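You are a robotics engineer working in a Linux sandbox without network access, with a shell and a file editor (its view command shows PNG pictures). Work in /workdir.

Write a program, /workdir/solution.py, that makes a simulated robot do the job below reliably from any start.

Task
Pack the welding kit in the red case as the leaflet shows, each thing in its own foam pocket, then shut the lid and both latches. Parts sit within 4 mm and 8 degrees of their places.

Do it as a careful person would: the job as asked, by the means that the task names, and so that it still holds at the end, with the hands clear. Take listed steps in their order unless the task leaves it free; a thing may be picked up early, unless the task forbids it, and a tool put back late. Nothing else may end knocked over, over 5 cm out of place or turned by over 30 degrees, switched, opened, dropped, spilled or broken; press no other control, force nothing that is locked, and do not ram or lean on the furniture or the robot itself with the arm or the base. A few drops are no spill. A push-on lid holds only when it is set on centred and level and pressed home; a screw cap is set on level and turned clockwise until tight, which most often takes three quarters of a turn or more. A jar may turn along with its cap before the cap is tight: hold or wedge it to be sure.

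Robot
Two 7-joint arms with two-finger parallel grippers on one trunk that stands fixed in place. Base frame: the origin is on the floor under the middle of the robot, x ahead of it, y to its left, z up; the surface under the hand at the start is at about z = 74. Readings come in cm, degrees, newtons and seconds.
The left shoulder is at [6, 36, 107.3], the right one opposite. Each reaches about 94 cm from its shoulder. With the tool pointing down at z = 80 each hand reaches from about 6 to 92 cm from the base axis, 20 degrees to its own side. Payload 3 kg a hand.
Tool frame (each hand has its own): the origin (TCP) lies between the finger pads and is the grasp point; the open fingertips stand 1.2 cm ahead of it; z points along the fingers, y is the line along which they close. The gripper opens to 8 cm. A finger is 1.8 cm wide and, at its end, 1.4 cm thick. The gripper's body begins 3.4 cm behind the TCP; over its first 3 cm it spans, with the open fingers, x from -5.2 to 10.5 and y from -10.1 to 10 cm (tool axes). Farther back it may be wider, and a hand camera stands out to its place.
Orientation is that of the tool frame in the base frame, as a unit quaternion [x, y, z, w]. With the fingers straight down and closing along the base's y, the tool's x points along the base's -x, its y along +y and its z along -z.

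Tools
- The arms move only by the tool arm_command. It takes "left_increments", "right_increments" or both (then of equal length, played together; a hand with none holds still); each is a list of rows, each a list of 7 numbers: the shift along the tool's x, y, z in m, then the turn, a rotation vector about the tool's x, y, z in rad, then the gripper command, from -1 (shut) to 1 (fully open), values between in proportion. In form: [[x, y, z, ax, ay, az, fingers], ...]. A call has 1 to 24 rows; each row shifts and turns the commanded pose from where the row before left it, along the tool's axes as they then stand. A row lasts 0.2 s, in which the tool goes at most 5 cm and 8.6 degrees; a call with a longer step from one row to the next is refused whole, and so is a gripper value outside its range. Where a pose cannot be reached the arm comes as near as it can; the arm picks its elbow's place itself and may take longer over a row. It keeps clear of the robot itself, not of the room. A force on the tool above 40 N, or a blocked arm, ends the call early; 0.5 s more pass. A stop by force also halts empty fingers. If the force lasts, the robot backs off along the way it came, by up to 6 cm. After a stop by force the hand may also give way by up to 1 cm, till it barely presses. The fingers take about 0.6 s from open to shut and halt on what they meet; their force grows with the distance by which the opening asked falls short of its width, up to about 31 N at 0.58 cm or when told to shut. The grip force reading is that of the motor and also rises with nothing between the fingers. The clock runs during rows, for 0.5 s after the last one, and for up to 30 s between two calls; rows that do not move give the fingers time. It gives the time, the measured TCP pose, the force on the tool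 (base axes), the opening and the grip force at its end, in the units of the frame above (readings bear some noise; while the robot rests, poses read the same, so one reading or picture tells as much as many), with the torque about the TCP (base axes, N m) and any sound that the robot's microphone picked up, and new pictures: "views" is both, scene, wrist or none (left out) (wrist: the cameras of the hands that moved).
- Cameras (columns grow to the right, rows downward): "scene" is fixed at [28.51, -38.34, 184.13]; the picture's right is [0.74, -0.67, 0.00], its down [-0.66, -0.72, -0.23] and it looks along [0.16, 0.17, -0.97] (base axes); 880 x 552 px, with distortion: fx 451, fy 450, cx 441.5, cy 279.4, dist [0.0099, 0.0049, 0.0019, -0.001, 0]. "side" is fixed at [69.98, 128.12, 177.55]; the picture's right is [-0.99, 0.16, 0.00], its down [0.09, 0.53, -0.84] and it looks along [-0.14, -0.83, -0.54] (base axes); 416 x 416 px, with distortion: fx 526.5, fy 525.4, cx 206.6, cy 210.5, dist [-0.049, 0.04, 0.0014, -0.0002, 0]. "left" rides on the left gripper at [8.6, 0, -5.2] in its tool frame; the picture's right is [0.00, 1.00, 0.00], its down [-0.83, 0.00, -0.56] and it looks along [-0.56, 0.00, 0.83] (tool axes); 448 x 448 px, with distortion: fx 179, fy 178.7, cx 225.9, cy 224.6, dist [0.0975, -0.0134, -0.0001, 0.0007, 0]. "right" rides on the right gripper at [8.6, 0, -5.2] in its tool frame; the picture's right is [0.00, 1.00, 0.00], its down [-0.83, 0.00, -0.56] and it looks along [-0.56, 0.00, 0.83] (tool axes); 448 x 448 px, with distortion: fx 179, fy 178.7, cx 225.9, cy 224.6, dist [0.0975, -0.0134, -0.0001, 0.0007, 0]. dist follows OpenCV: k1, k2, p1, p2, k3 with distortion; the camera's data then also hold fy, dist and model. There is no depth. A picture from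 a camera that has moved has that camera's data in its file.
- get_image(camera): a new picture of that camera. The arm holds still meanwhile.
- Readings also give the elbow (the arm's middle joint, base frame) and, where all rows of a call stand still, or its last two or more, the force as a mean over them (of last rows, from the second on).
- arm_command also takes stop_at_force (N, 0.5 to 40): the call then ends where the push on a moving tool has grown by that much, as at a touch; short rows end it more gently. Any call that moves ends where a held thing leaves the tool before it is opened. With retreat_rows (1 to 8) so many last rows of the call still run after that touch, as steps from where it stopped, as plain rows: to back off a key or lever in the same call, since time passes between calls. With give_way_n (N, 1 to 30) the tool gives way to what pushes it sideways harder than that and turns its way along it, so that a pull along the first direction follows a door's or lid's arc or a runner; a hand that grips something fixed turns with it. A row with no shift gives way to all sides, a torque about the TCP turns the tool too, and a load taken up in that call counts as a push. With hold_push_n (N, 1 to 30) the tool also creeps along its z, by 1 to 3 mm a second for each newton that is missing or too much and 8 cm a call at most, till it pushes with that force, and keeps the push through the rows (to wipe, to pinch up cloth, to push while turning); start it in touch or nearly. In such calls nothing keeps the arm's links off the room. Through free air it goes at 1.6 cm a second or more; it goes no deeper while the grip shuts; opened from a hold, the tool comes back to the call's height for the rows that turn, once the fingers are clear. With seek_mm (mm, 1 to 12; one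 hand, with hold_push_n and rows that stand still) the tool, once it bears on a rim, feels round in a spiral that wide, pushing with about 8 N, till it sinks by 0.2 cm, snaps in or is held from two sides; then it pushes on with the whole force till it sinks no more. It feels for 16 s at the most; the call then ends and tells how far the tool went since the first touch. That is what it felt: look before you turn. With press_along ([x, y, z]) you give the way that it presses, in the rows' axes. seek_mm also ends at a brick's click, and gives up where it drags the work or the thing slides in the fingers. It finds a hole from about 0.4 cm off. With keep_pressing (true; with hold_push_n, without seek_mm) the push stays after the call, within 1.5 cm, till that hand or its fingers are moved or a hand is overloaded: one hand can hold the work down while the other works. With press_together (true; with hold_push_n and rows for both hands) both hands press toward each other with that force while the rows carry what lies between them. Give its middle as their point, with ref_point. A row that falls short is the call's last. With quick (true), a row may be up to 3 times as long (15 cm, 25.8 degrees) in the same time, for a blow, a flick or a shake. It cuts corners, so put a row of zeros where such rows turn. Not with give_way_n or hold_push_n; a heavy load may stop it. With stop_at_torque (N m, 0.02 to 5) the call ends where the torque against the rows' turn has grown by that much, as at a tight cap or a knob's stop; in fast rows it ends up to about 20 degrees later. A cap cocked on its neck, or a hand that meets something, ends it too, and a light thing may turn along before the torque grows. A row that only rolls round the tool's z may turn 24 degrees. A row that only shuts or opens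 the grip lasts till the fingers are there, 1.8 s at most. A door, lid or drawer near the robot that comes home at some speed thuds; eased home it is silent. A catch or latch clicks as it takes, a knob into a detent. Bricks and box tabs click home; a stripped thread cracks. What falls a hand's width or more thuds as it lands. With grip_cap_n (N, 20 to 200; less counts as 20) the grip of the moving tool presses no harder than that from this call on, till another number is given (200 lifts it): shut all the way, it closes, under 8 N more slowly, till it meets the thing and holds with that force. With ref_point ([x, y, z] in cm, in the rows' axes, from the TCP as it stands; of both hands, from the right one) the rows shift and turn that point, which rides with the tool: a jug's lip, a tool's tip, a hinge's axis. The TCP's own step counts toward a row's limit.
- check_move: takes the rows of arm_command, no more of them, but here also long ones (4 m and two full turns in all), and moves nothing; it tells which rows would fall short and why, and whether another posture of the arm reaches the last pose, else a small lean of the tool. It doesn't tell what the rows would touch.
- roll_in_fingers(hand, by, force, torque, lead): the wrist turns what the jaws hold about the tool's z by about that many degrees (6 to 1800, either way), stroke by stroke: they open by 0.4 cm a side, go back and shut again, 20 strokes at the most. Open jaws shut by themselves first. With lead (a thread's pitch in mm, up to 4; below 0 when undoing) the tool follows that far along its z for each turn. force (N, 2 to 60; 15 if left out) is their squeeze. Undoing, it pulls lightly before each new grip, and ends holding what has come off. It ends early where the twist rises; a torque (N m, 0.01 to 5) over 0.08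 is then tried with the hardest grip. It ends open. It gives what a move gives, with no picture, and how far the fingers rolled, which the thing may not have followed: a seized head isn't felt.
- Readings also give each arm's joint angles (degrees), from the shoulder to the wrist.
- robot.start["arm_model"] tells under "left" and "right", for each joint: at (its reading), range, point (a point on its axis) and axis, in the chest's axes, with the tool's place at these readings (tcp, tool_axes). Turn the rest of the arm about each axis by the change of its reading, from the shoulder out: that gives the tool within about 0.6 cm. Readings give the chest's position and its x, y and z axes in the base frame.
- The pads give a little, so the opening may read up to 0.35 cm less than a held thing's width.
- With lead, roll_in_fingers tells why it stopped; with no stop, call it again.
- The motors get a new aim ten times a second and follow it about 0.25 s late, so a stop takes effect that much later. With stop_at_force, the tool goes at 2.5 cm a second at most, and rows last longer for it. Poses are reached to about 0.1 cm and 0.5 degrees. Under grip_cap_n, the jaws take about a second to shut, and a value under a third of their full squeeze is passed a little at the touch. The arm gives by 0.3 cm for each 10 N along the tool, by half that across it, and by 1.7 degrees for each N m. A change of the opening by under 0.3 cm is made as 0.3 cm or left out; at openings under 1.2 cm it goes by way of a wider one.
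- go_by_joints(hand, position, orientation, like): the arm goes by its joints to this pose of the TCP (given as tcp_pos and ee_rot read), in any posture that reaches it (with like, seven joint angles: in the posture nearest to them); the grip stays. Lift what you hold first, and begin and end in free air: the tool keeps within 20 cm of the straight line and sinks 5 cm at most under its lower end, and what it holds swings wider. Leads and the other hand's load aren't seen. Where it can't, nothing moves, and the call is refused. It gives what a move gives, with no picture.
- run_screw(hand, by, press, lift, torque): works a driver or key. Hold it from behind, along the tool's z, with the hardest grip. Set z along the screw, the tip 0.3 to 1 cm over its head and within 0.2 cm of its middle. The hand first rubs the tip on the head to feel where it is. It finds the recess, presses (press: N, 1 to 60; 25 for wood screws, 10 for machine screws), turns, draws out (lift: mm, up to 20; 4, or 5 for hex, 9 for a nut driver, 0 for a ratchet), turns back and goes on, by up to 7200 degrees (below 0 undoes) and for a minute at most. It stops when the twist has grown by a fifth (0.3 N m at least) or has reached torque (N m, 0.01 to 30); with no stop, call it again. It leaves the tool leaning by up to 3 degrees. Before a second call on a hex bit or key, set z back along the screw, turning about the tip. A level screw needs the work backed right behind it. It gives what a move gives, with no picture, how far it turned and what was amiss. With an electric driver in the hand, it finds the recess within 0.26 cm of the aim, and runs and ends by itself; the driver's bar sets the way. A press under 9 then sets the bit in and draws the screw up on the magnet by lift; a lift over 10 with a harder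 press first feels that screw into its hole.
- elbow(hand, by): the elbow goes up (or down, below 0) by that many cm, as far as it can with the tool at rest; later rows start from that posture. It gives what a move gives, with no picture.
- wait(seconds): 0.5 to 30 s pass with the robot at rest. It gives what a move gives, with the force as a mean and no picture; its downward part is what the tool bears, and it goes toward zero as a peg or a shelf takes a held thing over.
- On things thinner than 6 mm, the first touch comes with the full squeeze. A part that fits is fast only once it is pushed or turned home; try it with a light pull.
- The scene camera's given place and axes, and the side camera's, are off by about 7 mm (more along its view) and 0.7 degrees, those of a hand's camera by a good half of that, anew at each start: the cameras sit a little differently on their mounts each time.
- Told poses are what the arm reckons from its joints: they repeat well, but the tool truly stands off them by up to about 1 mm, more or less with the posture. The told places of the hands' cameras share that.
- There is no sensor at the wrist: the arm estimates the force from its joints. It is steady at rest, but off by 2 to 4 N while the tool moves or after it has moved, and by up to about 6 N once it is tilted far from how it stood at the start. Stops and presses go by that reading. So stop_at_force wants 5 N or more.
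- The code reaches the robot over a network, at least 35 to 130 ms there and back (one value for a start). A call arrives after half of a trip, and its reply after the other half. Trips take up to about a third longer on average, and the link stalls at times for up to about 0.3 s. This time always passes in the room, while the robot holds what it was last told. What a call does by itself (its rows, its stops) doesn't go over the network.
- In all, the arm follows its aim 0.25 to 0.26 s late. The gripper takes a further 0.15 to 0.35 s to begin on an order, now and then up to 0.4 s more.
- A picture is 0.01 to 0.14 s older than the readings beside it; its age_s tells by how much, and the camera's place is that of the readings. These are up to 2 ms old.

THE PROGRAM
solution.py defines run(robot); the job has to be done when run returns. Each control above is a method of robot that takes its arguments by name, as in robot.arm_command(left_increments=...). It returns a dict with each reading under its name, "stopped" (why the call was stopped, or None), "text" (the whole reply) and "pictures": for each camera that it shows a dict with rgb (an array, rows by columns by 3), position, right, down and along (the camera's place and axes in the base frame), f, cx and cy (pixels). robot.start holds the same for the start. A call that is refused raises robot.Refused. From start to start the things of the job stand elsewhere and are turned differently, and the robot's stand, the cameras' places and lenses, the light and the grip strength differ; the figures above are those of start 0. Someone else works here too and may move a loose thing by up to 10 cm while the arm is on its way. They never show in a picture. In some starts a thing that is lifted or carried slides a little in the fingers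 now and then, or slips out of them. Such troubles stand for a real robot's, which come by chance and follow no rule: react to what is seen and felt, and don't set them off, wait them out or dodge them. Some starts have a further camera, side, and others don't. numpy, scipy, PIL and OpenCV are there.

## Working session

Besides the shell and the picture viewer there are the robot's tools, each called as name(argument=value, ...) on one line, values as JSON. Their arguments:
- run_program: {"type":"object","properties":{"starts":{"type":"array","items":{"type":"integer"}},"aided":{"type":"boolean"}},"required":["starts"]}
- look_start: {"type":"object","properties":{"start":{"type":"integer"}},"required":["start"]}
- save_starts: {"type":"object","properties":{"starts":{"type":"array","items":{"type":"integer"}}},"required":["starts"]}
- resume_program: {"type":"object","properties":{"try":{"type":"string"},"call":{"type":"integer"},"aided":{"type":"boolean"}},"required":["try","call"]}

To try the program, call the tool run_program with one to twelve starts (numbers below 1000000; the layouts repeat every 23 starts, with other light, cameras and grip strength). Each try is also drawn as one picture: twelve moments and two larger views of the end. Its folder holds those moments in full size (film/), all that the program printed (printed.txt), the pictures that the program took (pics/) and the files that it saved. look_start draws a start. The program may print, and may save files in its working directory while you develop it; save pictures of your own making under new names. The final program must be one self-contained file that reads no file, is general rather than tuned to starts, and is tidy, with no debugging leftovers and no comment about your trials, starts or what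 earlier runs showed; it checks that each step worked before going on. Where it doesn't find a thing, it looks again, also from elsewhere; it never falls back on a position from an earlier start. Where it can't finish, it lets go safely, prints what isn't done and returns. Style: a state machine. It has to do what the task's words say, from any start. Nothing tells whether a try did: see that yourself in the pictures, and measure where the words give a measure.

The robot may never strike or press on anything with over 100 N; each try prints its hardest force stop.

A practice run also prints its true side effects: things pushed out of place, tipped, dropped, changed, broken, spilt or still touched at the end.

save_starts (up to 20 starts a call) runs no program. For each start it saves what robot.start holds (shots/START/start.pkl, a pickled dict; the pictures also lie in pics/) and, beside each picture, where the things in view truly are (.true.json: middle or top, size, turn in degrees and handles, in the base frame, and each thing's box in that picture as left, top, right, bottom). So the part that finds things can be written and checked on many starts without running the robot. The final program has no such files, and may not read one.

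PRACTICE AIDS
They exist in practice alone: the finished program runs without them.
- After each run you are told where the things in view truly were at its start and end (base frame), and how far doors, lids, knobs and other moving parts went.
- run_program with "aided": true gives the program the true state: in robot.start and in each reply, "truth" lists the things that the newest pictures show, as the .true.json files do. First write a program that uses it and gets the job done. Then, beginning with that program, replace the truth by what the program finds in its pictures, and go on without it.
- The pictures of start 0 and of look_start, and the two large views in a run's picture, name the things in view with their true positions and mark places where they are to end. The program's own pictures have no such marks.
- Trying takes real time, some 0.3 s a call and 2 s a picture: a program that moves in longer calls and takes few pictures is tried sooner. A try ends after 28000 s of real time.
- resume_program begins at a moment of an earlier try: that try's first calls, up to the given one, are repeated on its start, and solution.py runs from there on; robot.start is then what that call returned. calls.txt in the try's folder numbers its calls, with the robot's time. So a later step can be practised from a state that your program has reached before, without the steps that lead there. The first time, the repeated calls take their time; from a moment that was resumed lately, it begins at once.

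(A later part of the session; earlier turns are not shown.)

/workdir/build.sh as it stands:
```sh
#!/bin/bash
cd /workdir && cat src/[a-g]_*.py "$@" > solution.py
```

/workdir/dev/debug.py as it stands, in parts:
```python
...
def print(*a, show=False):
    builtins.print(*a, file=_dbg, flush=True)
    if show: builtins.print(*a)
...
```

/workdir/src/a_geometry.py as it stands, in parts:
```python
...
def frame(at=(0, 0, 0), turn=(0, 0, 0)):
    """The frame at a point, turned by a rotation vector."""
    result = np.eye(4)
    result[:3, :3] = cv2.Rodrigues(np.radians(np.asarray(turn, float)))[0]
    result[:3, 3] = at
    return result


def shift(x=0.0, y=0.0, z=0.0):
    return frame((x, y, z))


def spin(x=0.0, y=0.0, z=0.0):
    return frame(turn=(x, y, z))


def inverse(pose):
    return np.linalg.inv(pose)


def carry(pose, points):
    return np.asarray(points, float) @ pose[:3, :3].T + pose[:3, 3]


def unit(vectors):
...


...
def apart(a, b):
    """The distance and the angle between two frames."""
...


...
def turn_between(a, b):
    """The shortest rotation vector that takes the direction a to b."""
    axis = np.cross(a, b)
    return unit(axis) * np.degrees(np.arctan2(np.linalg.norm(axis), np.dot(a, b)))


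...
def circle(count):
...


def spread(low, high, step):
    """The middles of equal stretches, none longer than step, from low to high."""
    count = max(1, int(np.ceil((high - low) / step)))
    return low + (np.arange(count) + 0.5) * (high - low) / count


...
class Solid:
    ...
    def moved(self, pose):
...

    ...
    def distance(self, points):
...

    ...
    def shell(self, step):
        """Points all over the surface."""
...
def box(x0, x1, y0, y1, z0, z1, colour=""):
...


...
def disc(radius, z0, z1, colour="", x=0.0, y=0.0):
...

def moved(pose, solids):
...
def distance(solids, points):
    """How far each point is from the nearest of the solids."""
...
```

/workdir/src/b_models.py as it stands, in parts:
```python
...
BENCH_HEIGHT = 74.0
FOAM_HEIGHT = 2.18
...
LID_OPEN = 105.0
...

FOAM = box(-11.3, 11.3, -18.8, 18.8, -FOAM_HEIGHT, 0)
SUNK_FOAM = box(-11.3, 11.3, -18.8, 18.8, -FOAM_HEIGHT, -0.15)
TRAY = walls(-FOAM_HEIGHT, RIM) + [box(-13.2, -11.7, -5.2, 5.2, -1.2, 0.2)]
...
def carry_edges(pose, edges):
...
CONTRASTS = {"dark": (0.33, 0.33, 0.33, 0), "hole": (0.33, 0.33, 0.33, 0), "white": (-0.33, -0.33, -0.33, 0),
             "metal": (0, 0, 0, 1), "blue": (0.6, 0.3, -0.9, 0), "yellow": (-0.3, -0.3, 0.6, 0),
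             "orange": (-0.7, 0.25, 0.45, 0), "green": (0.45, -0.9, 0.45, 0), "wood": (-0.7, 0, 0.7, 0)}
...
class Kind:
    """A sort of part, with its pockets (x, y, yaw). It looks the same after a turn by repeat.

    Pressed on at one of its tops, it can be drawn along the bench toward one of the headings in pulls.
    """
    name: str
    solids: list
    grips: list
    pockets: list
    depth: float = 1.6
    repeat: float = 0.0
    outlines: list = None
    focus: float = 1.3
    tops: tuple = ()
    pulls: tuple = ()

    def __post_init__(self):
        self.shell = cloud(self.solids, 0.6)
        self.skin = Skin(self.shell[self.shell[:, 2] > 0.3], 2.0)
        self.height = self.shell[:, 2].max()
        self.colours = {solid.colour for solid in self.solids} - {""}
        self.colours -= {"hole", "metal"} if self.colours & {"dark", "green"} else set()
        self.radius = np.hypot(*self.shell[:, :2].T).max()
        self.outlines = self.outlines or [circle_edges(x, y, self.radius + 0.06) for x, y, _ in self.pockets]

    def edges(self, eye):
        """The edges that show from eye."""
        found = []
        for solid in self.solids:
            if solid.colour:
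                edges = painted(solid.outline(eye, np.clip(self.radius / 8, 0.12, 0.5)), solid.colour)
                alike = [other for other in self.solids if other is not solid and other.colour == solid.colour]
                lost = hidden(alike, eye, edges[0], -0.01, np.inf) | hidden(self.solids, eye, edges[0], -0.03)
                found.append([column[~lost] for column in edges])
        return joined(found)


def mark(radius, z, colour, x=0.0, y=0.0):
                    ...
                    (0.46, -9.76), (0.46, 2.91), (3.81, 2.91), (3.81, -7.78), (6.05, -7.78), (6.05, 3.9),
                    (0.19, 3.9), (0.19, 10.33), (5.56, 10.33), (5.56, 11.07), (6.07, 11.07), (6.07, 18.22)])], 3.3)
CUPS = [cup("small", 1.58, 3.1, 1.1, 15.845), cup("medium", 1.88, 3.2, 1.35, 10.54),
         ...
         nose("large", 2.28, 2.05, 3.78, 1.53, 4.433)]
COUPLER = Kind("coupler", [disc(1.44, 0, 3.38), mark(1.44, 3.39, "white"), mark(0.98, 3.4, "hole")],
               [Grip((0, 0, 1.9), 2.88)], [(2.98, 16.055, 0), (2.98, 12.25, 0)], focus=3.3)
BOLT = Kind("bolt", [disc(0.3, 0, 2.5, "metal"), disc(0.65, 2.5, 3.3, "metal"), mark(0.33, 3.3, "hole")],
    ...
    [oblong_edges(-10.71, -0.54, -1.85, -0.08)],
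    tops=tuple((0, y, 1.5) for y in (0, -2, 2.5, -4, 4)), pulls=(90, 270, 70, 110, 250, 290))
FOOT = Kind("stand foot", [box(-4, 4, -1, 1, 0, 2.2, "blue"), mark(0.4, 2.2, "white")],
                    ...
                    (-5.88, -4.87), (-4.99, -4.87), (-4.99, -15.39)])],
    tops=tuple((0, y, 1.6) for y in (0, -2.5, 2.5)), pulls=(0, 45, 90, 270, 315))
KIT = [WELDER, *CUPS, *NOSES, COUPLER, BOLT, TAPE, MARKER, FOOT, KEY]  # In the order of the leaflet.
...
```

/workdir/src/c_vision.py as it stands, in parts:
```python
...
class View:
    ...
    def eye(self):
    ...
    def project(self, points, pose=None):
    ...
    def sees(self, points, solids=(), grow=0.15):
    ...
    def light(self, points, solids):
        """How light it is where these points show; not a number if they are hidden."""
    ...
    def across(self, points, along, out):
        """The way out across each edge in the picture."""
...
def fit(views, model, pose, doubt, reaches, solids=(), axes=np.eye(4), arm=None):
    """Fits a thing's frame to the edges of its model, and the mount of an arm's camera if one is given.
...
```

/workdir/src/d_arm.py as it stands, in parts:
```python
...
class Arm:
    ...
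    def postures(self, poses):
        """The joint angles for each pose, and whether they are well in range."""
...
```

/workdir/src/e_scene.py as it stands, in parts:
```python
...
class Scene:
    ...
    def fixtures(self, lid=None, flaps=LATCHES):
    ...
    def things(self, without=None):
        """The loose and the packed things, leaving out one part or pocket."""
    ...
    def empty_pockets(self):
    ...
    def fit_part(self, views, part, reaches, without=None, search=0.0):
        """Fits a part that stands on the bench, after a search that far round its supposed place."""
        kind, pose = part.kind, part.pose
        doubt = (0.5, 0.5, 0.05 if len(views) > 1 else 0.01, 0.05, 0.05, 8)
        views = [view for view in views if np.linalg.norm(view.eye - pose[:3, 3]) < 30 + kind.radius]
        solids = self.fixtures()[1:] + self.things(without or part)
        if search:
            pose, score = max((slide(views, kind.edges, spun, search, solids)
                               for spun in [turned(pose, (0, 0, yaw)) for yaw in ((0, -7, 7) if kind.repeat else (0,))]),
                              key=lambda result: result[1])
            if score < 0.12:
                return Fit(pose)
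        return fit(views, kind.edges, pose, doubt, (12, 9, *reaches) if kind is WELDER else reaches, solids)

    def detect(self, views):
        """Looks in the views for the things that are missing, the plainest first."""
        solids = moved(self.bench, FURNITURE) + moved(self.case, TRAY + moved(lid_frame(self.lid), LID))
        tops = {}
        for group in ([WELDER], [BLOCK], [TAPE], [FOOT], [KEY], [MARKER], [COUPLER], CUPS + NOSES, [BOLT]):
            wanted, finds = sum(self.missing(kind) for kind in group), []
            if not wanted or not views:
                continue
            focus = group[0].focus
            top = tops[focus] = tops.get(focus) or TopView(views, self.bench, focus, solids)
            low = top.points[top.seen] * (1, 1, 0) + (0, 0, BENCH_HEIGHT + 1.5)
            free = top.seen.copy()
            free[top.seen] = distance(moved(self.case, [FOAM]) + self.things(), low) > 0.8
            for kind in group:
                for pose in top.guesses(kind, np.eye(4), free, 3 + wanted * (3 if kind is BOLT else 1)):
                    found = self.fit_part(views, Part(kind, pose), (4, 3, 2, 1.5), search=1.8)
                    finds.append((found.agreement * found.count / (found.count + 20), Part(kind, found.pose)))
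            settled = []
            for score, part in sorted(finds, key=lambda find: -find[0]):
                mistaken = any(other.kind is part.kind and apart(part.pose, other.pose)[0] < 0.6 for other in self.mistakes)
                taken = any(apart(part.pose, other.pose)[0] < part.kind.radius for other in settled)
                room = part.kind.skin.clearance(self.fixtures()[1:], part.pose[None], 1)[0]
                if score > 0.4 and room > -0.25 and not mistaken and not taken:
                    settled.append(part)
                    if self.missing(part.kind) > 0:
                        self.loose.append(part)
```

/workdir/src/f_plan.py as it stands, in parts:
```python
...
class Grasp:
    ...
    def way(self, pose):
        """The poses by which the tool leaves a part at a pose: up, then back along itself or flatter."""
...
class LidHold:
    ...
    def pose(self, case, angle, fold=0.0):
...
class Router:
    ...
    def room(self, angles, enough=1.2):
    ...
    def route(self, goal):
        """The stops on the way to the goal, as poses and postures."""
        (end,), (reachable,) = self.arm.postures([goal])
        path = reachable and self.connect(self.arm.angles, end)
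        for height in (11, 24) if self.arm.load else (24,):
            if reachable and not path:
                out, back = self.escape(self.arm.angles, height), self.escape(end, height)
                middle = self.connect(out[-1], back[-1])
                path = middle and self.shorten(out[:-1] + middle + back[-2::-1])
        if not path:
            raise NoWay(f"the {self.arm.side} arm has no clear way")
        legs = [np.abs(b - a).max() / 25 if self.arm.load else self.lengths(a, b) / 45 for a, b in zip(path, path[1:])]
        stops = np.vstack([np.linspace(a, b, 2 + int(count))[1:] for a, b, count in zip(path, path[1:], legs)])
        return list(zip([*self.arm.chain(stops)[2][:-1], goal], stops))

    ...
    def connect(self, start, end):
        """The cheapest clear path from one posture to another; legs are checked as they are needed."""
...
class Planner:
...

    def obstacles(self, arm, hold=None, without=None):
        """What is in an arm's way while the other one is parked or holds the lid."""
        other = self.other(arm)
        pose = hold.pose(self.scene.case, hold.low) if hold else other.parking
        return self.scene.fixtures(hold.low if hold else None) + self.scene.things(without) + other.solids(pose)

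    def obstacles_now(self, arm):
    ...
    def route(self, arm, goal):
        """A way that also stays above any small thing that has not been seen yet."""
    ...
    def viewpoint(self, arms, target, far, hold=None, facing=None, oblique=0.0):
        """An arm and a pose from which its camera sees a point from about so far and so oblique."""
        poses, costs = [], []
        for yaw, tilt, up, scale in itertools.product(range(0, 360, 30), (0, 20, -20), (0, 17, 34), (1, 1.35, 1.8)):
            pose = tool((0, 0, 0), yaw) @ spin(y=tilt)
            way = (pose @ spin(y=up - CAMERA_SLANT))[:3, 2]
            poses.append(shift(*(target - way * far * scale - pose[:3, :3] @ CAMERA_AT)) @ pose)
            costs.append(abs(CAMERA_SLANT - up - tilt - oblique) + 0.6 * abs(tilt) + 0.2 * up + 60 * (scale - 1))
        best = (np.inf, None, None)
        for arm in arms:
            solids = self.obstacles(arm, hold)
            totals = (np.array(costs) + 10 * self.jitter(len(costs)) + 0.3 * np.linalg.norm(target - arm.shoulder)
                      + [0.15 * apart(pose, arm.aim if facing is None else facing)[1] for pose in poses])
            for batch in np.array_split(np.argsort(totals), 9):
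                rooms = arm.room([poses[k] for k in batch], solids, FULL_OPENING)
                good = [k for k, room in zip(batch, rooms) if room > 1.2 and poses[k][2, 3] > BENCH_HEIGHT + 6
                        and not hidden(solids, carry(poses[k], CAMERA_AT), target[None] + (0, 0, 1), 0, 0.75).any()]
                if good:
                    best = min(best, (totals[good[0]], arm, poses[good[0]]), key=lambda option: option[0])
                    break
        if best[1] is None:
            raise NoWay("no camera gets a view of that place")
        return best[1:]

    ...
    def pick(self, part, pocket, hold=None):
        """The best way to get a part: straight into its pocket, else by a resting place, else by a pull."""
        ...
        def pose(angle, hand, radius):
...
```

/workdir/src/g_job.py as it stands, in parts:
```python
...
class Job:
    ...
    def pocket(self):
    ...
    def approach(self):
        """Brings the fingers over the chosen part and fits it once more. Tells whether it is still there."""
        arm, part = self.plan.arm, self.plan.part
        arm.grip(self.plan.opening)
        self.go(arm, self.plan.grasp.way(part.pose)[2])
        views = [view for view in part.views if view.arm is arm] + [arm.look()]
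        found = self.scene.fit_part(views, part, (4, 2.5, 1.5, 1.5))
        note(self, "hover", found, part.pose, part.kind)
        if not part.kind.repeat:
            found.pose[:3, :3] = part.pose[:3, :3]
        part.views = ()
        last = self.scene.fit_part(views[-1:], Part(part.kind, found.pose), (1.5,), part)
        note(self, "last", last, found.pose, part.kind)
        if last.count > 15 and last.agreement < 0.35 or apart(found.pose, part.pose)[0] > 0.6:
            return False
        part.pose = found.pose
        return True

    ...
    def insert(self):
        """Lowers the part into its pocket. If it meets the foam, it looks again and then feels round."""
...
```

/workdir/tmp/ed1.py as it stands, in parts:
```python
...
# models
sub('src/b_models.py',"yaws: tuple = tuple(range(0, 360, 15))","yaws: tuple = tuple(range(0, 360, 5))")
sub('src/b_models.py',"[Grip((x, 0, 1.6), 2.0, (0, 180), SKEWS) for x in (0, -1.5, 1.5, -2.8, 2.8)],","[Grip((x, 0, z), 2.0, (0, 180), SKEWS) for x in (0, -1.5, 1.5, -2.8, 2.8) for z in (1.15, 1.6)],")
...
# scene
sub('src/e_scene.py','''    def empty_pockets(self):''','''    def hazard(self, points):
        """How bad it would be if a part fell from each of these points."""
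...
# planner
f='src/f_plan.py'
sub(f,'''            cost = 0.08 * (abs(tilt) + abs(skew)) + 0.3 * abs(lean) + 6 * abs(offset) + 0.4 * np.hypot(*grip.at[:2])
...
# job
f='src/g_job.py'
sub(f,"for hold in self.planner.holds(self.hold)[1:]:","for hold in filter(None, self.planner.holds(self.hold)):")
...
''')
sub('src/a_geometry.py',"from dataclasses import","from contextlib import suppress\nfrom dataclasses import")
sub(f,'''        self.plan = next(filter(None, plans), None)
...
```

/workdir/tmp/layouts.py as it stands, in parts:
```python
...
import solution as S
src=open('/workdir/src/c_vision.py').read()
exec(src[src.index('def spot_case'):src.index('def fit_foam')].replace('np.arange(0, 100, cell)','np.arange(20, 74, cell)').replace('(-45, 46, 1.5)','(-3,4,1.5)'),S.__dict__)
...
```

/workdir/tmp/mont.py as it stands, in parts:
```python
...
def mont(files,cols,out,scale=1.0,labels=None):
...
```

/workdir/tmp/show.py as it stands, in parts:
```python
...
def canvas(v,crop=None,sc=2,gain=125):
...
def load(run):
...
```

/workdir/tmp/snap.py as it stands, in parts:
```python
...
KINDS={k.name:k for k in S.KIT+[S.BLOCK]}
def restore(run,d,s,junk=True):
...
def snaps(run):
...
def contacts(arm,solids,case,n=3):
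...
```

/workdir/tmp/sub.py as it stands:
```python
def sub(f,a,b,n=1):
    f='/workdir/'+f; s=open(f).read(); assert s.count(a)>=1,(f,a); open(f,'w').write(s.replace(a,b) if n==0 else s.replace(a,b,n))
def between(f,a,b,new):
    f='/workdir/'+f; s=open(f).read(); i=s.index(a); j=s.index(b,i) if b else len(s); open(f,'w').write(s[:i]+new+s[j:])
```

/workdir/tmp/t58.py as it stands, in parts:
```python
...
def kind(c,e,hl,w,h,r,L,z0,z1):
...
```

```bash
cd /workdir && python - <<'E'
import sys; sys.path.insert(0,'tmp')
from sub import *
f='src/f_plan.py'
sub(f,'''    def obstacles(self, arm, hold=None, without=None):
        """What is in an arm's way while the other one is parked or holds the lid."""''','''    def obstacles(self, arm, hold=None, without=None, lid=LID_OPEN):
        """What is in an arm's way while the other one holds the lid, or is parked with the lid at that angle."""''')
sub(f,"self.scene.fixtures(hold.low if hold else None) +","self.scene.fixtures(hold.low if hold else lid) +")
sub(f,"            solids = self.obstacles(arm, hold)\n","            solids = self.obstacles(arm, hold, lid=self.scene.lid)\n")
sub(f,'''        path = reachable and self.connect(self.arm.angles, end)''','''        reachable = reachable and self.room([end])[0] > -0.1
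        path = reachable and self.connect(self.arm.angles, end)''')
E
./build.sh dev/debug.py; grep -A12 "call764" runs/025_start18/debug.txt | cut -c1-120 | tail -8; cd tmp; cat > t63.py <<'E'
from snap import *
for run,call in (('025_start21',542),('025_start16',440)):
    d,ss=snaps(run); s=next(s for s in ss if s['call']>=call and s['state']=='RECOVER'); sc,arms,pl=restore(run,d,s); a=arms[1]
    p=min([p for p in sc.loose if p.kind is S.BOLT],key=lambda p:-p.pose[1,3]); pk=pl.pick(p,sc.empty_pockets()[0] if 0 else [q for q in sc.empty_pockets() if q.kind is S.BOLT][0])
    g=pk.grasp.way(p.pose)[2]; print(run,pk.arm.side,a.angles.round(),contacts(a,pl.obstacles_now(a),sc.case,2),a.postures([g]),g[:3,3])
    a.width=a.opening=pk.opening
    try: print(len(pl.route(a,g)))
    except S.NoWay as e: print(e)
d,vs=load('025_start18'); n=163; mont([canvas(vs[n],None,1)[0]],1,'a.png')
E
python t63.py
```

```text
[1469s cpu117 call776] PICK key [ 12.  -36.1] right yaw-105 slant0 skew0 open2.8 lid105.0 direct 
   #166 hover 0.92 n182 d[ 0.   -0.01  0.01] r[ 0.  -0.   0.1] z74.02
   #166 last 0.90 n94 d[ 0.01 -0.02  0.  ] r[-0.  -0.   0.2] z74.03
   #167 load 0.64 n41 d[-0.   -0.01  0.01] r[0.5 0.  0.6]
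[1483s cpu117 call783] INSERT 
   DROPPED key [ 11.98 -36.12   2.8 ]
INSERT: the key has slipped out of the fingers
[1488s cpu117 call786] RECOVER 
025_start21 left [  6.  12.   2. 153.  -0.  15. -22.] 3.9 fing/[-10  39  -1] | 5.7 fing/[13 52 -4] (array([[  1.6,   0.2,  -0. , 167.1,  -0. ,  12.7,   8.4]]), array([ True])) [39.6 35.1 82.5]
1
025_start16 left [  5.  14.   0. 148.   0.  17.   5.] 5.7 fing/[13 52 -4] | 6.0 fing/[-10  39  -1] (array([[-12.5,   5.2,   4.3, 170.5, -40.9, -11.3,   9.4]]), array([ True])) [40.  32.4 82.6]
1
```

View /workdir/tmp/a.png

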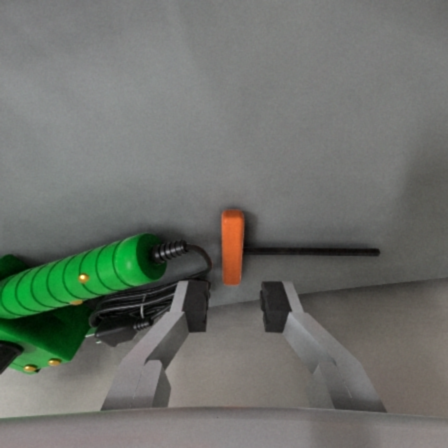

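```bash
cd /workdir && python - <<'E'
import sys; sys.path.insert(0,'tmp')
from sub import *
sub('src/e_scene.py',"0.05, 0.05, 8)","0.05, 0.05, 8 if kind.repeat else 0.01)")
sub('src/g_job.py','''        if not part.kind.repeat:
            found.pose[:3, :3] = part.pose[:3, :3]
''','')
E
./build.sh dev/debug.py; cd tmp; cat > falls.py <<'E'
from snap import *
import glob,os
def falls(prefix='025'):
    for f in sorted(glob.glob(f'/workdir/runs/{prefix}_start*')):
        run=os.path.basename(f); d,vs=load(run)
        for s in d['snaps']:
            if s['state']=='FELL' and 'last' in s: yield run,d,vs,s
if __name__=='__main__':
    ims=[];lab=[]
    for run,d,vs,s in falls():
        t=s['thing']
        if t and t['centre'][2]>70 and (t['tilt']>5 or t['foot_top_z'][0]>74.3) and s['last']>s['near']:
            v=vs[s['last']-1]; c=v.project(np.array(t['centre'])); h=62 if KINDS[s['kind']].radius<3 else 95
            ims.append(canvas(v,(*(c-h),*(c+h)),190/2/h)[0][:190,:190]); lab.append(f"{run[9:]}/{s['first']} {t['tilt']}")
    print(len(ims)); mont(ims,7,'a.png',labels=lab)
E
python falls.py
```

```text
38
```

View /workdir/tmp/a.png

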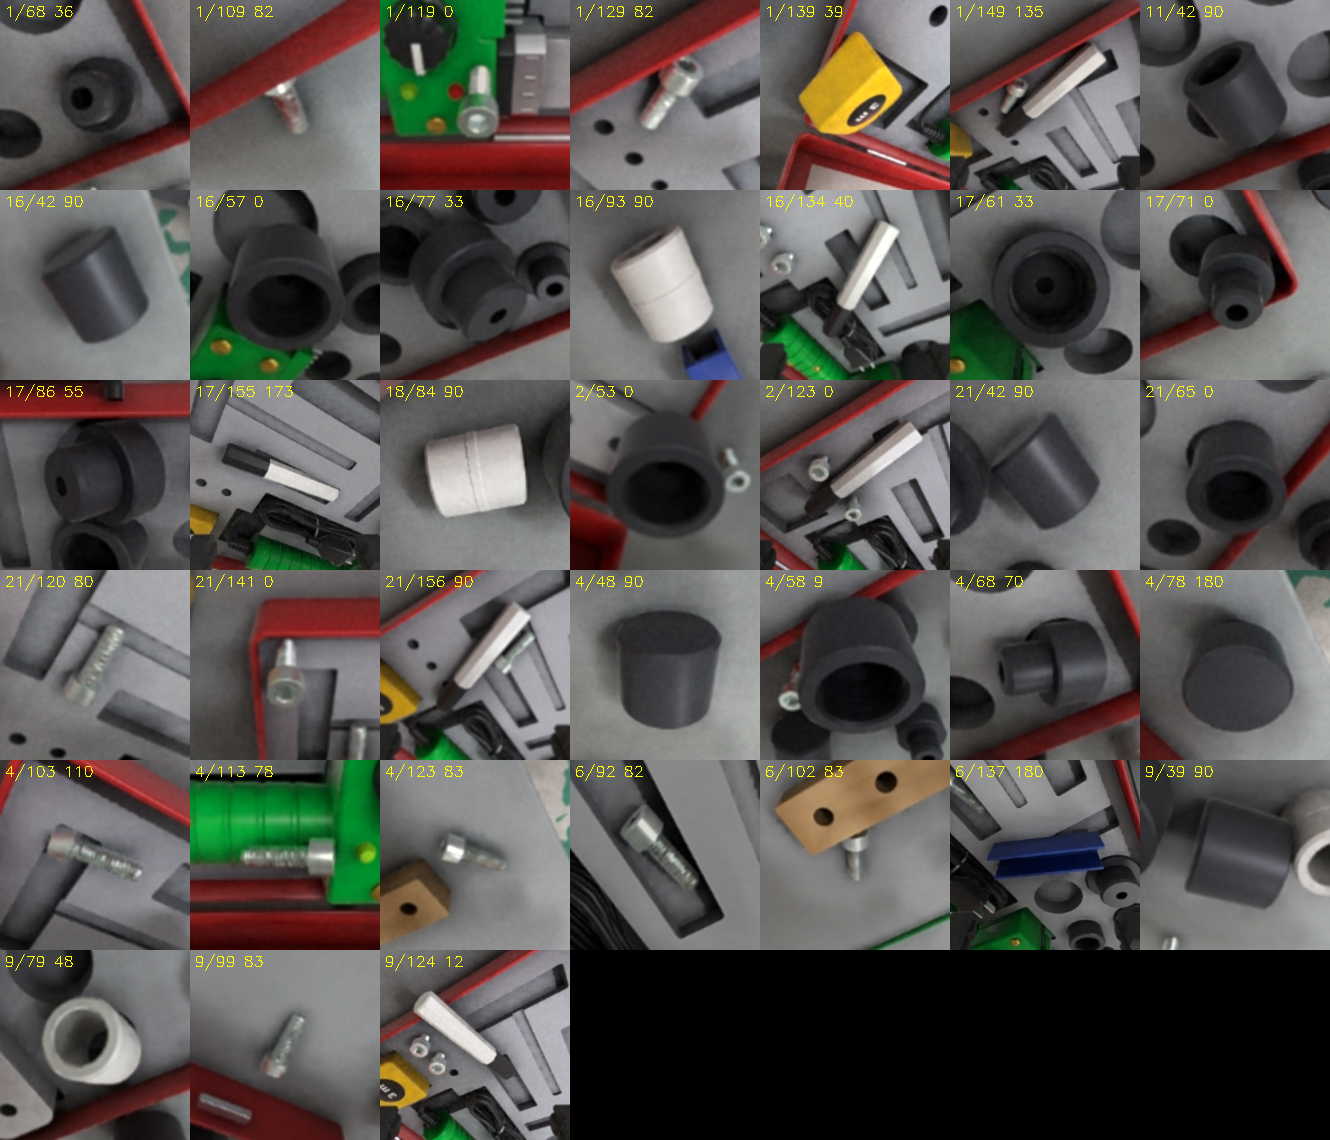

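```bash
cd /workdir && python - <<'E'
import sys; sys.path.insert(0,'tmp')
from sub import *
sub('src/a_geometry.py','''def spread(low''','''def sphere(step, limit=180):
    """Directions about step apart, up to an angle from z."""
    return np.vstack([circle(max(1, round(360 * np.sin(tilt) / step))) * np.sin(tilt) + (0, 0, np.cos(tilt))
                      for tilt in np.radians(np.arange(0, limit + 1, step))])


def spread(low''')
sub('src/a_geometry.py','''    axis = np.cross(a, b)
    return unit(axis) * np.degrees(np.arctan2(np.linalg.norm(axis), np.dot(a, b)))''','''    axis = np.cross(a, np.add(b, (1e-7, 0, 0)))
    return unit(axis) * np.degrees(np.arctan2(np.linalg.norm(axis), np.dot(a, b)))''')
f='src/b_models.py'
sub(f,'''    Pressed on at one of its tops, it can be drawn along the bench toward one of the headings in pulls.
''','''    Pressed on at one of its tops, it can be drawn along the bench toward one of the headings in pulls.
    After a fall it lies tilted by at most topple, or else just as if it did.
''')
sub(f,'''    pulls: tuple = ()

''','''    pulls: tuple = ()
    topple: float = 180.0

''')
sub(f,'''        self.height = self.shell[:, 2].max()
''','''        self.height = self.shell[:, 2].max()
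        self.middle, self.half = (self.shell.max(0) + self.shell.min(0)) / 2, np.ptp(self.shell, axis=0) / 2
''')
sub(f,"(6.07, 11.07), (6.07, 18.22)])], 3.3)","(6.07, 11.07), (6.07, 18.22)])], 3.3, topple=15)")
sub(f,"pulls=(90, 270, 70, 110, 250, 290))","pulls=(90, 270, 70, 110, 250, 290), topple=45)")
sub(f,"pulls=(0, 45, 90, 270, 315))","pulls=(0, 45, 90, 270, 315), topple=45)")
sub(f,"[disc(1.44, 0, 3.38), mark(1.44, 3.39, \"white\"), mark(0.98, 3.4, \"hole\")]","[disc(1.44, 0, 3.38, \"pale\"), mark(1.44, 3.39, \"white\"), mark(0.98, 3.4, \"hole\")]")
sub(f,"[(2.98, 16.055, 0), (2.98, 12.25, 0)], focus=3.3)","[(2.98, 16.055, 0), (2.98, 12.25, 0)], focus=3.3, topple=90)")
sub(f,'''    def edges(self, eye):
        """The edges that show from eye."""
        found = []
        for solid in self.solids:
            if solid.colour:''','''    def edges(self, eye, tumbled=False):
        """The edges that show from eye. Pale sides show only where they are turned to the light."""
        found = []
        for solid in self.solids:
            if solid.colour and (tumbled or solid.colour != "pale"):''')
sub(f,'''for solid in self.solids} - {""}''','''for solid in self.solids} - {"", "pale"}''')
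sub(f,'''"metal": (0, 0, 0, 1),''','''"pale": (-0.33, -0.33, -0.33, 0), "metal": (0, 0, 0, 1),''')
open('src/c_vision.py','a').write('''

class EdgeGrid:
    """For a grid of points round a place: how clearly each view shows an edge there, by its way and contrast."""

    WAYS = circle(16)[:, :2].astype(np.float32)

    def __init__(self, views, kind, place, reach, height):
        self.views, self.kind = views, kind
        self.cell = np.clip(np.linalg.norm(kind.half) / 9, 0.22, 0.5)
        self.margin = int(np.linalg.norm(kind.half) / self.cell) + 2
        lines = [np.arange(-self.margin, size / self.cell + self.margin) * self.cell for size in (2 * reach, 2 * reach, height)]
        grid = np.stack(np.meshgrid(*lines, indexing="ij"), -1) + (*(place[:2] - reach), BENCH_HEIGHT)
        self.points = grid[(slice(self.margin, -self.margin),) * 3]
        self.place, self.steps = self.points.mean((0, 1, 2)), {}
        for view in views:
            seen = view.sees(grid)
            columns, rows = np.moveaxis(np.rint(view.project(grid) * seen[..., None]).astype(int), -1, 0)
            for contrast in {CONTRASTS[solid.colour] for solid in kind.solids if solid.colour}:
                self.steps[view, contrast] = [image[rows, columns] * seen for image in self.step_images(view, contrast)]

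    def step_images(self, view, contrast):
        """For each way across an edge, how clearly a step of that contrast shows near each pixel."""
        slopes = np.stack([cv2.Sobel(view.image, -1, *order) / 4 for order in ((1, 0), (0, 1))], 2)
        slopes = slopes @ np.add(contrast[:3], contrast[3] / 3) / (view.image.mean(-1, keepdims=True) + 0.15)
        along = np.moveaxis(unit(slopes) @ self.WAYS.T, -1, 0)
        clear = np.clip(np.linalg.norm(slopes, axis=-1) / 0.1 - 0.4, 0, 1)
        clear = clear * np.clip(((np.abs(along) if contrast[3] else along) - 0.82) / 0.1, 0, 1)
        width = 2 * round(0.5 * self.cell * view.focal[0] / np.linalg.norm(view.eye - self.place)) + 1
        near = np.array([cv2.GaussianBlur(cv2.dilate(image, np.ones((width, width))), (0, 0), width / 3) for image in clear])
        return (100 * (near - near.mean(0))).astype(np.int8)

    def match(self, turn):
        """How well the part's edges show with its middle at each point and the part turned so."""
        total, count = np.zeros(self.points.shape[:3], np.int16), 10
        pose = shift(*self.place) @ turn @ shift(*-self.kind.middle)
        for view in self.views:
            edges = carry_edges(pose, self.kind.edges(carry(inverse(pose), view.eye), True))
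            points, along, out, contrasts = (column[::len(column) // 30 + 1] for column in edges)
            ways = (view.across(points, along, out) @ self.WAYS.T).argmax(1)
            corners = np.rint((points - self.place) / self.cell).astype(int) + self.margin
            for (x, y, z), (xe, ye, ze), way, contrast in zip(corners, corners + total.shape, ways, contrasts):
                total += self.steps[view, tuple(contrast)][way][x:xe, y:ye, z:ze]
            count += len(points)
        return total / np.float32(count)

    def guesses(self, solids):
        """Frames in which the part may lie on the solids, the likeliest first."""
        kind, gaps, found = self.kind, distance(solids, self.points), []
        free = (gaps > 0.7 * kind.half.min() - 0.3) & (gaps < np.linalg.norm(kind.half) + 1.5)
        step = 15 if kind.topple < 180 or not kind.repeat else 22.5
        for up, yaw in itertools.product(sphere(step, kind.topple), np.arange(0, kind.repeat or 1, step)):
            turn = frame(turn=turn_between((0, 0, 1), up)) @ spin(z=yaw)
            scores = self.match(turn) * free
            best = np.unravel_index(scores.argmax(), scores.shape)
            found.append((scores[best], shift(*self.points[best]) @ turn @ shift(*-kind.middle)))
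        return [pose for _, pose in sorted(found, key=lambda guess: -guess[0])]
''')
sub('src/e_scene.py','''    def detect(self, views):''','''    def supports(self):
        """What a part may have fallen on. The foam is left low, as a part may have sunk into a pocket."""
        return [solid for solid in self.fixtures() if solid.colour != "foam"] + self.things() + moved(self.case, [POCKET_FLOOR])

    def fit_tumbled(self, views, kind, pose, reaches, without=None):
        """Fits a part that may lie in any way."""
        solids = [solid for solid in self.fixtures()[1:] if solid.colour != "foam"] + self.things(without)
        solids = [solid for solid in solids if solid.distance(pose[:3, 3]) < 12]
        centred = fit(views, lambda eye: carry_edges(shift(*-kind.middle), kind.edges(eye + kind.middle, True)),
                      pose @ shift(*kind.middle), (0.4, 0.4, 0.4, 8, 8, 8), reaches, solids)
        return replace(centred, pose=centred.pose @ shift(*-kind.middle))

    def find_tumbled(self, views, kind, place, height):
        """The best fit of a part that lies in any way within 6 cm of a place, if there is a good one."""
        solids = [solid for solid in self.supports() if solid.distance(place) < 20]
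        tried, fits = [], []
        for pose in EdgeGrid(views, kind, place, 6, height).guesses(solids):
            same = [np.linalg.norm((other - pose) @ (*kind.middle, 1)) < 1 and
                    (apart(other, pose)[1] if kind.repeat else np.linalg.norm(turn_between(other[:3, 2], pose[:3, 2]))) < 25
                    for other in tried]
            if len(tried) < 16 and not any(same) and distance(solids, carry(pose, kind.shell)).min() > -0.8:
                tried.append(pose)
                fits.append(self.fit_tumbled(views, kind, pose, (6, 4, 2.5, 1.5)))
        fits = [found for found in fits if -0.4 < distance(solids, carry(found.pose, kind.shell)).min() < 1.8]
        return sorted(fits, key=lambda found: -(found.agreement - 0.35) * found.count)

    def detect(self, views):''')
sub(f,"FOAM = box(-11.3, 11.3, -18.8, 18.8, -FOAM_HEIGHT, 0)\n","FOAM = box(-11.3, 11.3, -18.8, 18.8, -FOAM_HEIGHT, 0, \"foam\")\nPOCKET_FLOOR = box(-11.3, 11.3, -18.8, 18.8, -FOAM_HEIGHT, -1.6)\n")
E
./build.sh dev/debug.py; cd tmp; cat > t64.py <<'E'
from falls import *
part=int(sys.argv[1]); only=sys.argv[2:] ; res=[]
for i,(run,d,vs,s) in enumerate(falls()):
    t=s['thing']; tag=f"{run[9:]}/{s['first']}"
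    if i%2!=part or only and not any(o==tag or o in s['kind'] for o in only): continue
    if t and t['centre'][2]<70: continue
    sc,arms,pl=restore(run,d,s,junk=False); kind=KINDS[s['kind']]; t0=time.time()
    views=vs[s['first']:s['near']]; at=s['at'].copy()
    if t and np.abs(at[:2]-t['centre'][:2]).max()>5.5: at[:2]=np.array(t['centre'][:2])+3
    fs=sc.find_tumbled(views,kind,at,at[2]-74+kind.half[2]+1)
    def desc(f):
        c=S.carry(f.pose,kind.middle); tilt=np.degrees(np.arccos(np.clip(f.pose[2,2],-1,1)))
        return f"a{f.agreement:.2f} n{f.count} e{np.linalg.norm(c-(t['centre'] if t else at)):.1f} t{tilt:.0f}"
    line=f"{tag} {kind.name[:10]} T{t and t['tilt']} v{len(views)}"
    if fs:
        b=fs[0]; o=[f for f in fs if np.linalg.norm((f.pose-b.pose)@(*kind.middle,1))>1 or np.dot(f.pose[:3,2],b.pose[:3,2])<.8]
        c=S.carry(b.pose,kind.middle); tilt=np.degrees(np.arccos(np.clip(b.pose[2,2],-1,1)))
        ok=t and np.linalg.norm(c-t['centre'])<.6 and (abs(tilt-t['tilt'])<5 or kind is S.MARKER)
        line=('   ' if ok else '!! ')+line+' | '+desc(b)+' | '+(desc(o[0]) if o else '')
        res.append((run,s['first'],b.pose,b.agreement,b.count))
    print(line,f"{time.time()-t0:.0f}s",flush=True)
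pickle.dump(res,open(f'found{part}.pkl','wb'))
E
export OMP_NUM_THREADS=1; (timeout 560 python t64.py 0 cup nose coupler bolt > o0.txt 2>&1 & timeout 560 python t64.py 1 cup nose coupler bolt > o1.txt 2>&1; wait); cat o0.txt o1.txt | sort -k3,4 | cut -c1-110
```

```text
   1/119 bolt T0 v5 | a0.70 n430 e0.2 t3 | a0.45 n447 e1.3 t52 9s
   1/89 coupler T0 v5 | a0.87 n838 e0.1 t0 | a0.32 n630 e0.8 t96 7s
   11/100 coupler T0 v5 | a0.90 n838 e0.1 t1 | a0.33 n630 e1.0 t100 7s
   17/111 bolt T0 v5 | a0.77 n456 e0.1 t1 | a0.41 n342 e6.7 t80 8s
   17/121 bolt T0 v5 | a0.69 n458 e0.1 t1 | a0.38 n376 e6.4 t82 9s
   17/131 bolt T0 v5 | a0.70 n449 e0.1 t2 | a0.42 n438 e7.1 t108 8s
   17/96 coupler T0 v5 | a0.89 n880 e0.1 t0 | a0.30 n635 e0.7 t98 6s
   18/122 bolt T0 v5 | a0.80 n453 e0.1 t2 | a0.49 n259 e7.1 t101 9s
   18/94 coupler T0 v5 | a0.92 n880 e0.1 t0 | a0.31 n652 e0.6 t93 7s
   2/98 bolt T0 v5 | a0.73 n451 e0.1 t4 | a0.53 n203 e6.5 t80 9s
   21/100 coupler T0 v5 | a0.89 n880 e0.1 t0 | a0.37 n629 e0.8 t98 6s
   21/110 coupler T0 v5 | a0.88 n838 e0.1 t1 | a0.30 n623 e0.8 t98 7s
   21/131 bolt T0 v5 | a0.74 n450 e0.0 t1 | a0.51 n271 e3.3 t85 9s
   21/141 bolt T0 v5 | a0.80 n431 e0.0 t1 | a0.57 n461 e7.5 t83 9s
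   9/89 coupler T0 v5 | a0.86 n880 e0.1 t2 | a0.28 n626 e0.9 t100 7s
   4/103 bolt T110 v5 | a0.70 n457 e0.1 t113 | a0.42 n521 e7.7 t87 9s
   9/79 coupler T48 v5 | a0.79 n809 e0.0 t48 | a0.32 n637 e0.4 t96 8s
   4/113 bolt T78 v5 | a0.67 n445 e0.0 t74 | a0.59 n158 e9.3 t115 9s
   21/120 bolt T80 v5 | a0.62 n532 e0.1 t81 | a0.45 n423 e8.4 t104 8s
   1/109 bolt T82 v5 | a0.63 n465 e0.1 t86 | a0.43 n222 e2.2 t89 10s
   1/129 bolt T82 v5 | a0.59 n429 e0.1 t81 | a0.45 n517 e6.7 t88 9s
   6/92 bolt T82 v5 | a0.56 n508 e0.2 t82 | a0.44 n462 e7.5 t60 10s
   16/93 coupler T90 v5 | a0.74 n626 e0.1 t91 | a0.51 n764 e0.2 t93 7s
   18/84 coupler T90 v5 | a0.74 n667 e0.1 t90 | a0.70 n683 e0.2 t90 7s
!! 4/123 bolt T83 v5 | a0.47 n485 e0.3 t91 | a0.35 n500 e0.3 t80 9s
!! 6/102 bolt T83 v5 | a0.49 n423 e0.5 t61 | a0.43 n512 e10.1 t69 8s
!! 9/99 bolt T83 v5 | a0.52 n501 e0.2 t76 | a0.68 n154 e7.1 t82 10s
!! 1/99 coupler T0 v5 | a0.87 n880 e5.1 t1 | a0.88 n838 e0.1 t0 7s
   1/43 small cup  T0 v5 | a0.87 n556 e0.1 t0 | a0.89 n378 e0.1 t180 6s
   1/58 large cup  T0 v5 | a0.83 n522 e0.1 t1 | a0.81 n330 e0.1 t179 3s
   16/57 large cup  T0 v5 | a0.54 n515 e0.1 t1 | a0.34 n343 e0.6 t162 5s
   18/49 large cup  T0 v5 | a0.86 n539 e0.1 t0 | a0.86 n346 e0.1 t180 3s
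   2/38 small cup  T0 v5 | a0.88 n556 e0.0 t1 | a0.87 n378 e0.0 t179 6s
   2/53 large cup  T0 v5 | a0.67 n535 e0.1 t0 | a0.45 n349 e0.1 t173 5s
   4/38 small cup  T0 v5 | a0.75 n525 e0.1 t1 | a0.58 n374 e0.1 t178 7s
   6/42 small cup  T0 v5 | a0.80 n537 e0.0 t2 | a0.40 n422 e0.1 t88 6s
   6/57 large cup  T0 v5 | a0.81 n530 e0.1 t1 | a0.76 n338 e0.0 t179 3s
   9/49 large cup  T0 v5 | a0.80 n565 e0.1 t1 | a0.76 n370 e0.1 t179 3s
   17/61 large cup  T33 v5 | a0.67 n561 e0.1 t33 | a0.70 n341 e0.1 t148 5s
   4/58 large cup  T9 v5 | a0.65 n565 e0.1 t9 | a0.40 n345 e0.5 t171 5s
   11/42 small cup  T90 v5 | a0.67 n444 e0.1 t88 | a0.60 n525 e0.1 t91 6s
   16/42 small cup  T90 v5 | a0.76 n446 e0.1 t90 | a0.57 n554 e0.0 t89 6s
   21/42 small cup  T90 v5 | a0.83 n428 e0.1 t90 | a0.61 n529 e0.1 t90 6s
   11/52 medium cup T0 v5 | a0.90 n550 e0.0 t0 | a0.89 n362 e0.1 t179 5s
   17/51 medium cup T0 v5 | a0.85 n543 e0.0 t1 | a0.84 n353 e0.0 t179 5s
   21/65 medium cup T0 v5 | a0.61 n577 e0.1 t2 | a0.44 n390 e0.3 t172 6s
   4/48 medium cup T90 v5 | a0.91 n392 e0.1 t90 | a0.71 n532 e0.1 t90 5s
   9/39 medium cup T90 v5 | a0.77 n376 e0.1 t90 | a0.53 n430 e0.1 t87 6s
!! 16/77 large nose T33 v5 | a0.38 n315 e8.4 t158 | a0.35 n350 e7.9 t122 5s
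!! 17/86 large nose T55 v5 | a0.48 n322 e5.9 t161 | a0.43 n371 e5.1 t140 6s
   11/75 medium nos T0 v5 | a0.94 n400 e0.1 t0 |  5s
   18/64 medium nos T0 v5 | a0.95 n421 e0.0 t0 |  5s
   4/78 medium nos T180 v5 | a0.70 n265 e0.1 t178 | a0.36 n395 e9.1 t45 5s
   11/85 large nose T0 v5 | a0.92 n393 e0.1 t0 |  3s
   18/74 large nose T0 v5 | a0.93 n388 e0.1 t0 |  4s
   2/63 small nose T0 v5 | a0.85 n439 e0.0 t1 | a0.33 n444 e0.7 t99 7s
   21/90 large nose T0 v5 | a0.74 n394 e0.0 t0 | a0.31 n297 e6.8 t169 5s
   9/69 large nose T0 v5 | a0.91 n393 e0.1 t0 |  4s
   1/68 small nose T36 v5 | a0.72 n472 e0.1 t35 | a0.57 n365 e1.7 t145 7s
   4/68 small nose T70 v5 | a0.68 n480 e0.0 t69 | a0.39 n371 e7.4 t135 6s
!! 17/71 small nose T0 v5 | a0.41 n344 e2.5 t145 | a0.38 n378 e9.5 t139 7s
```

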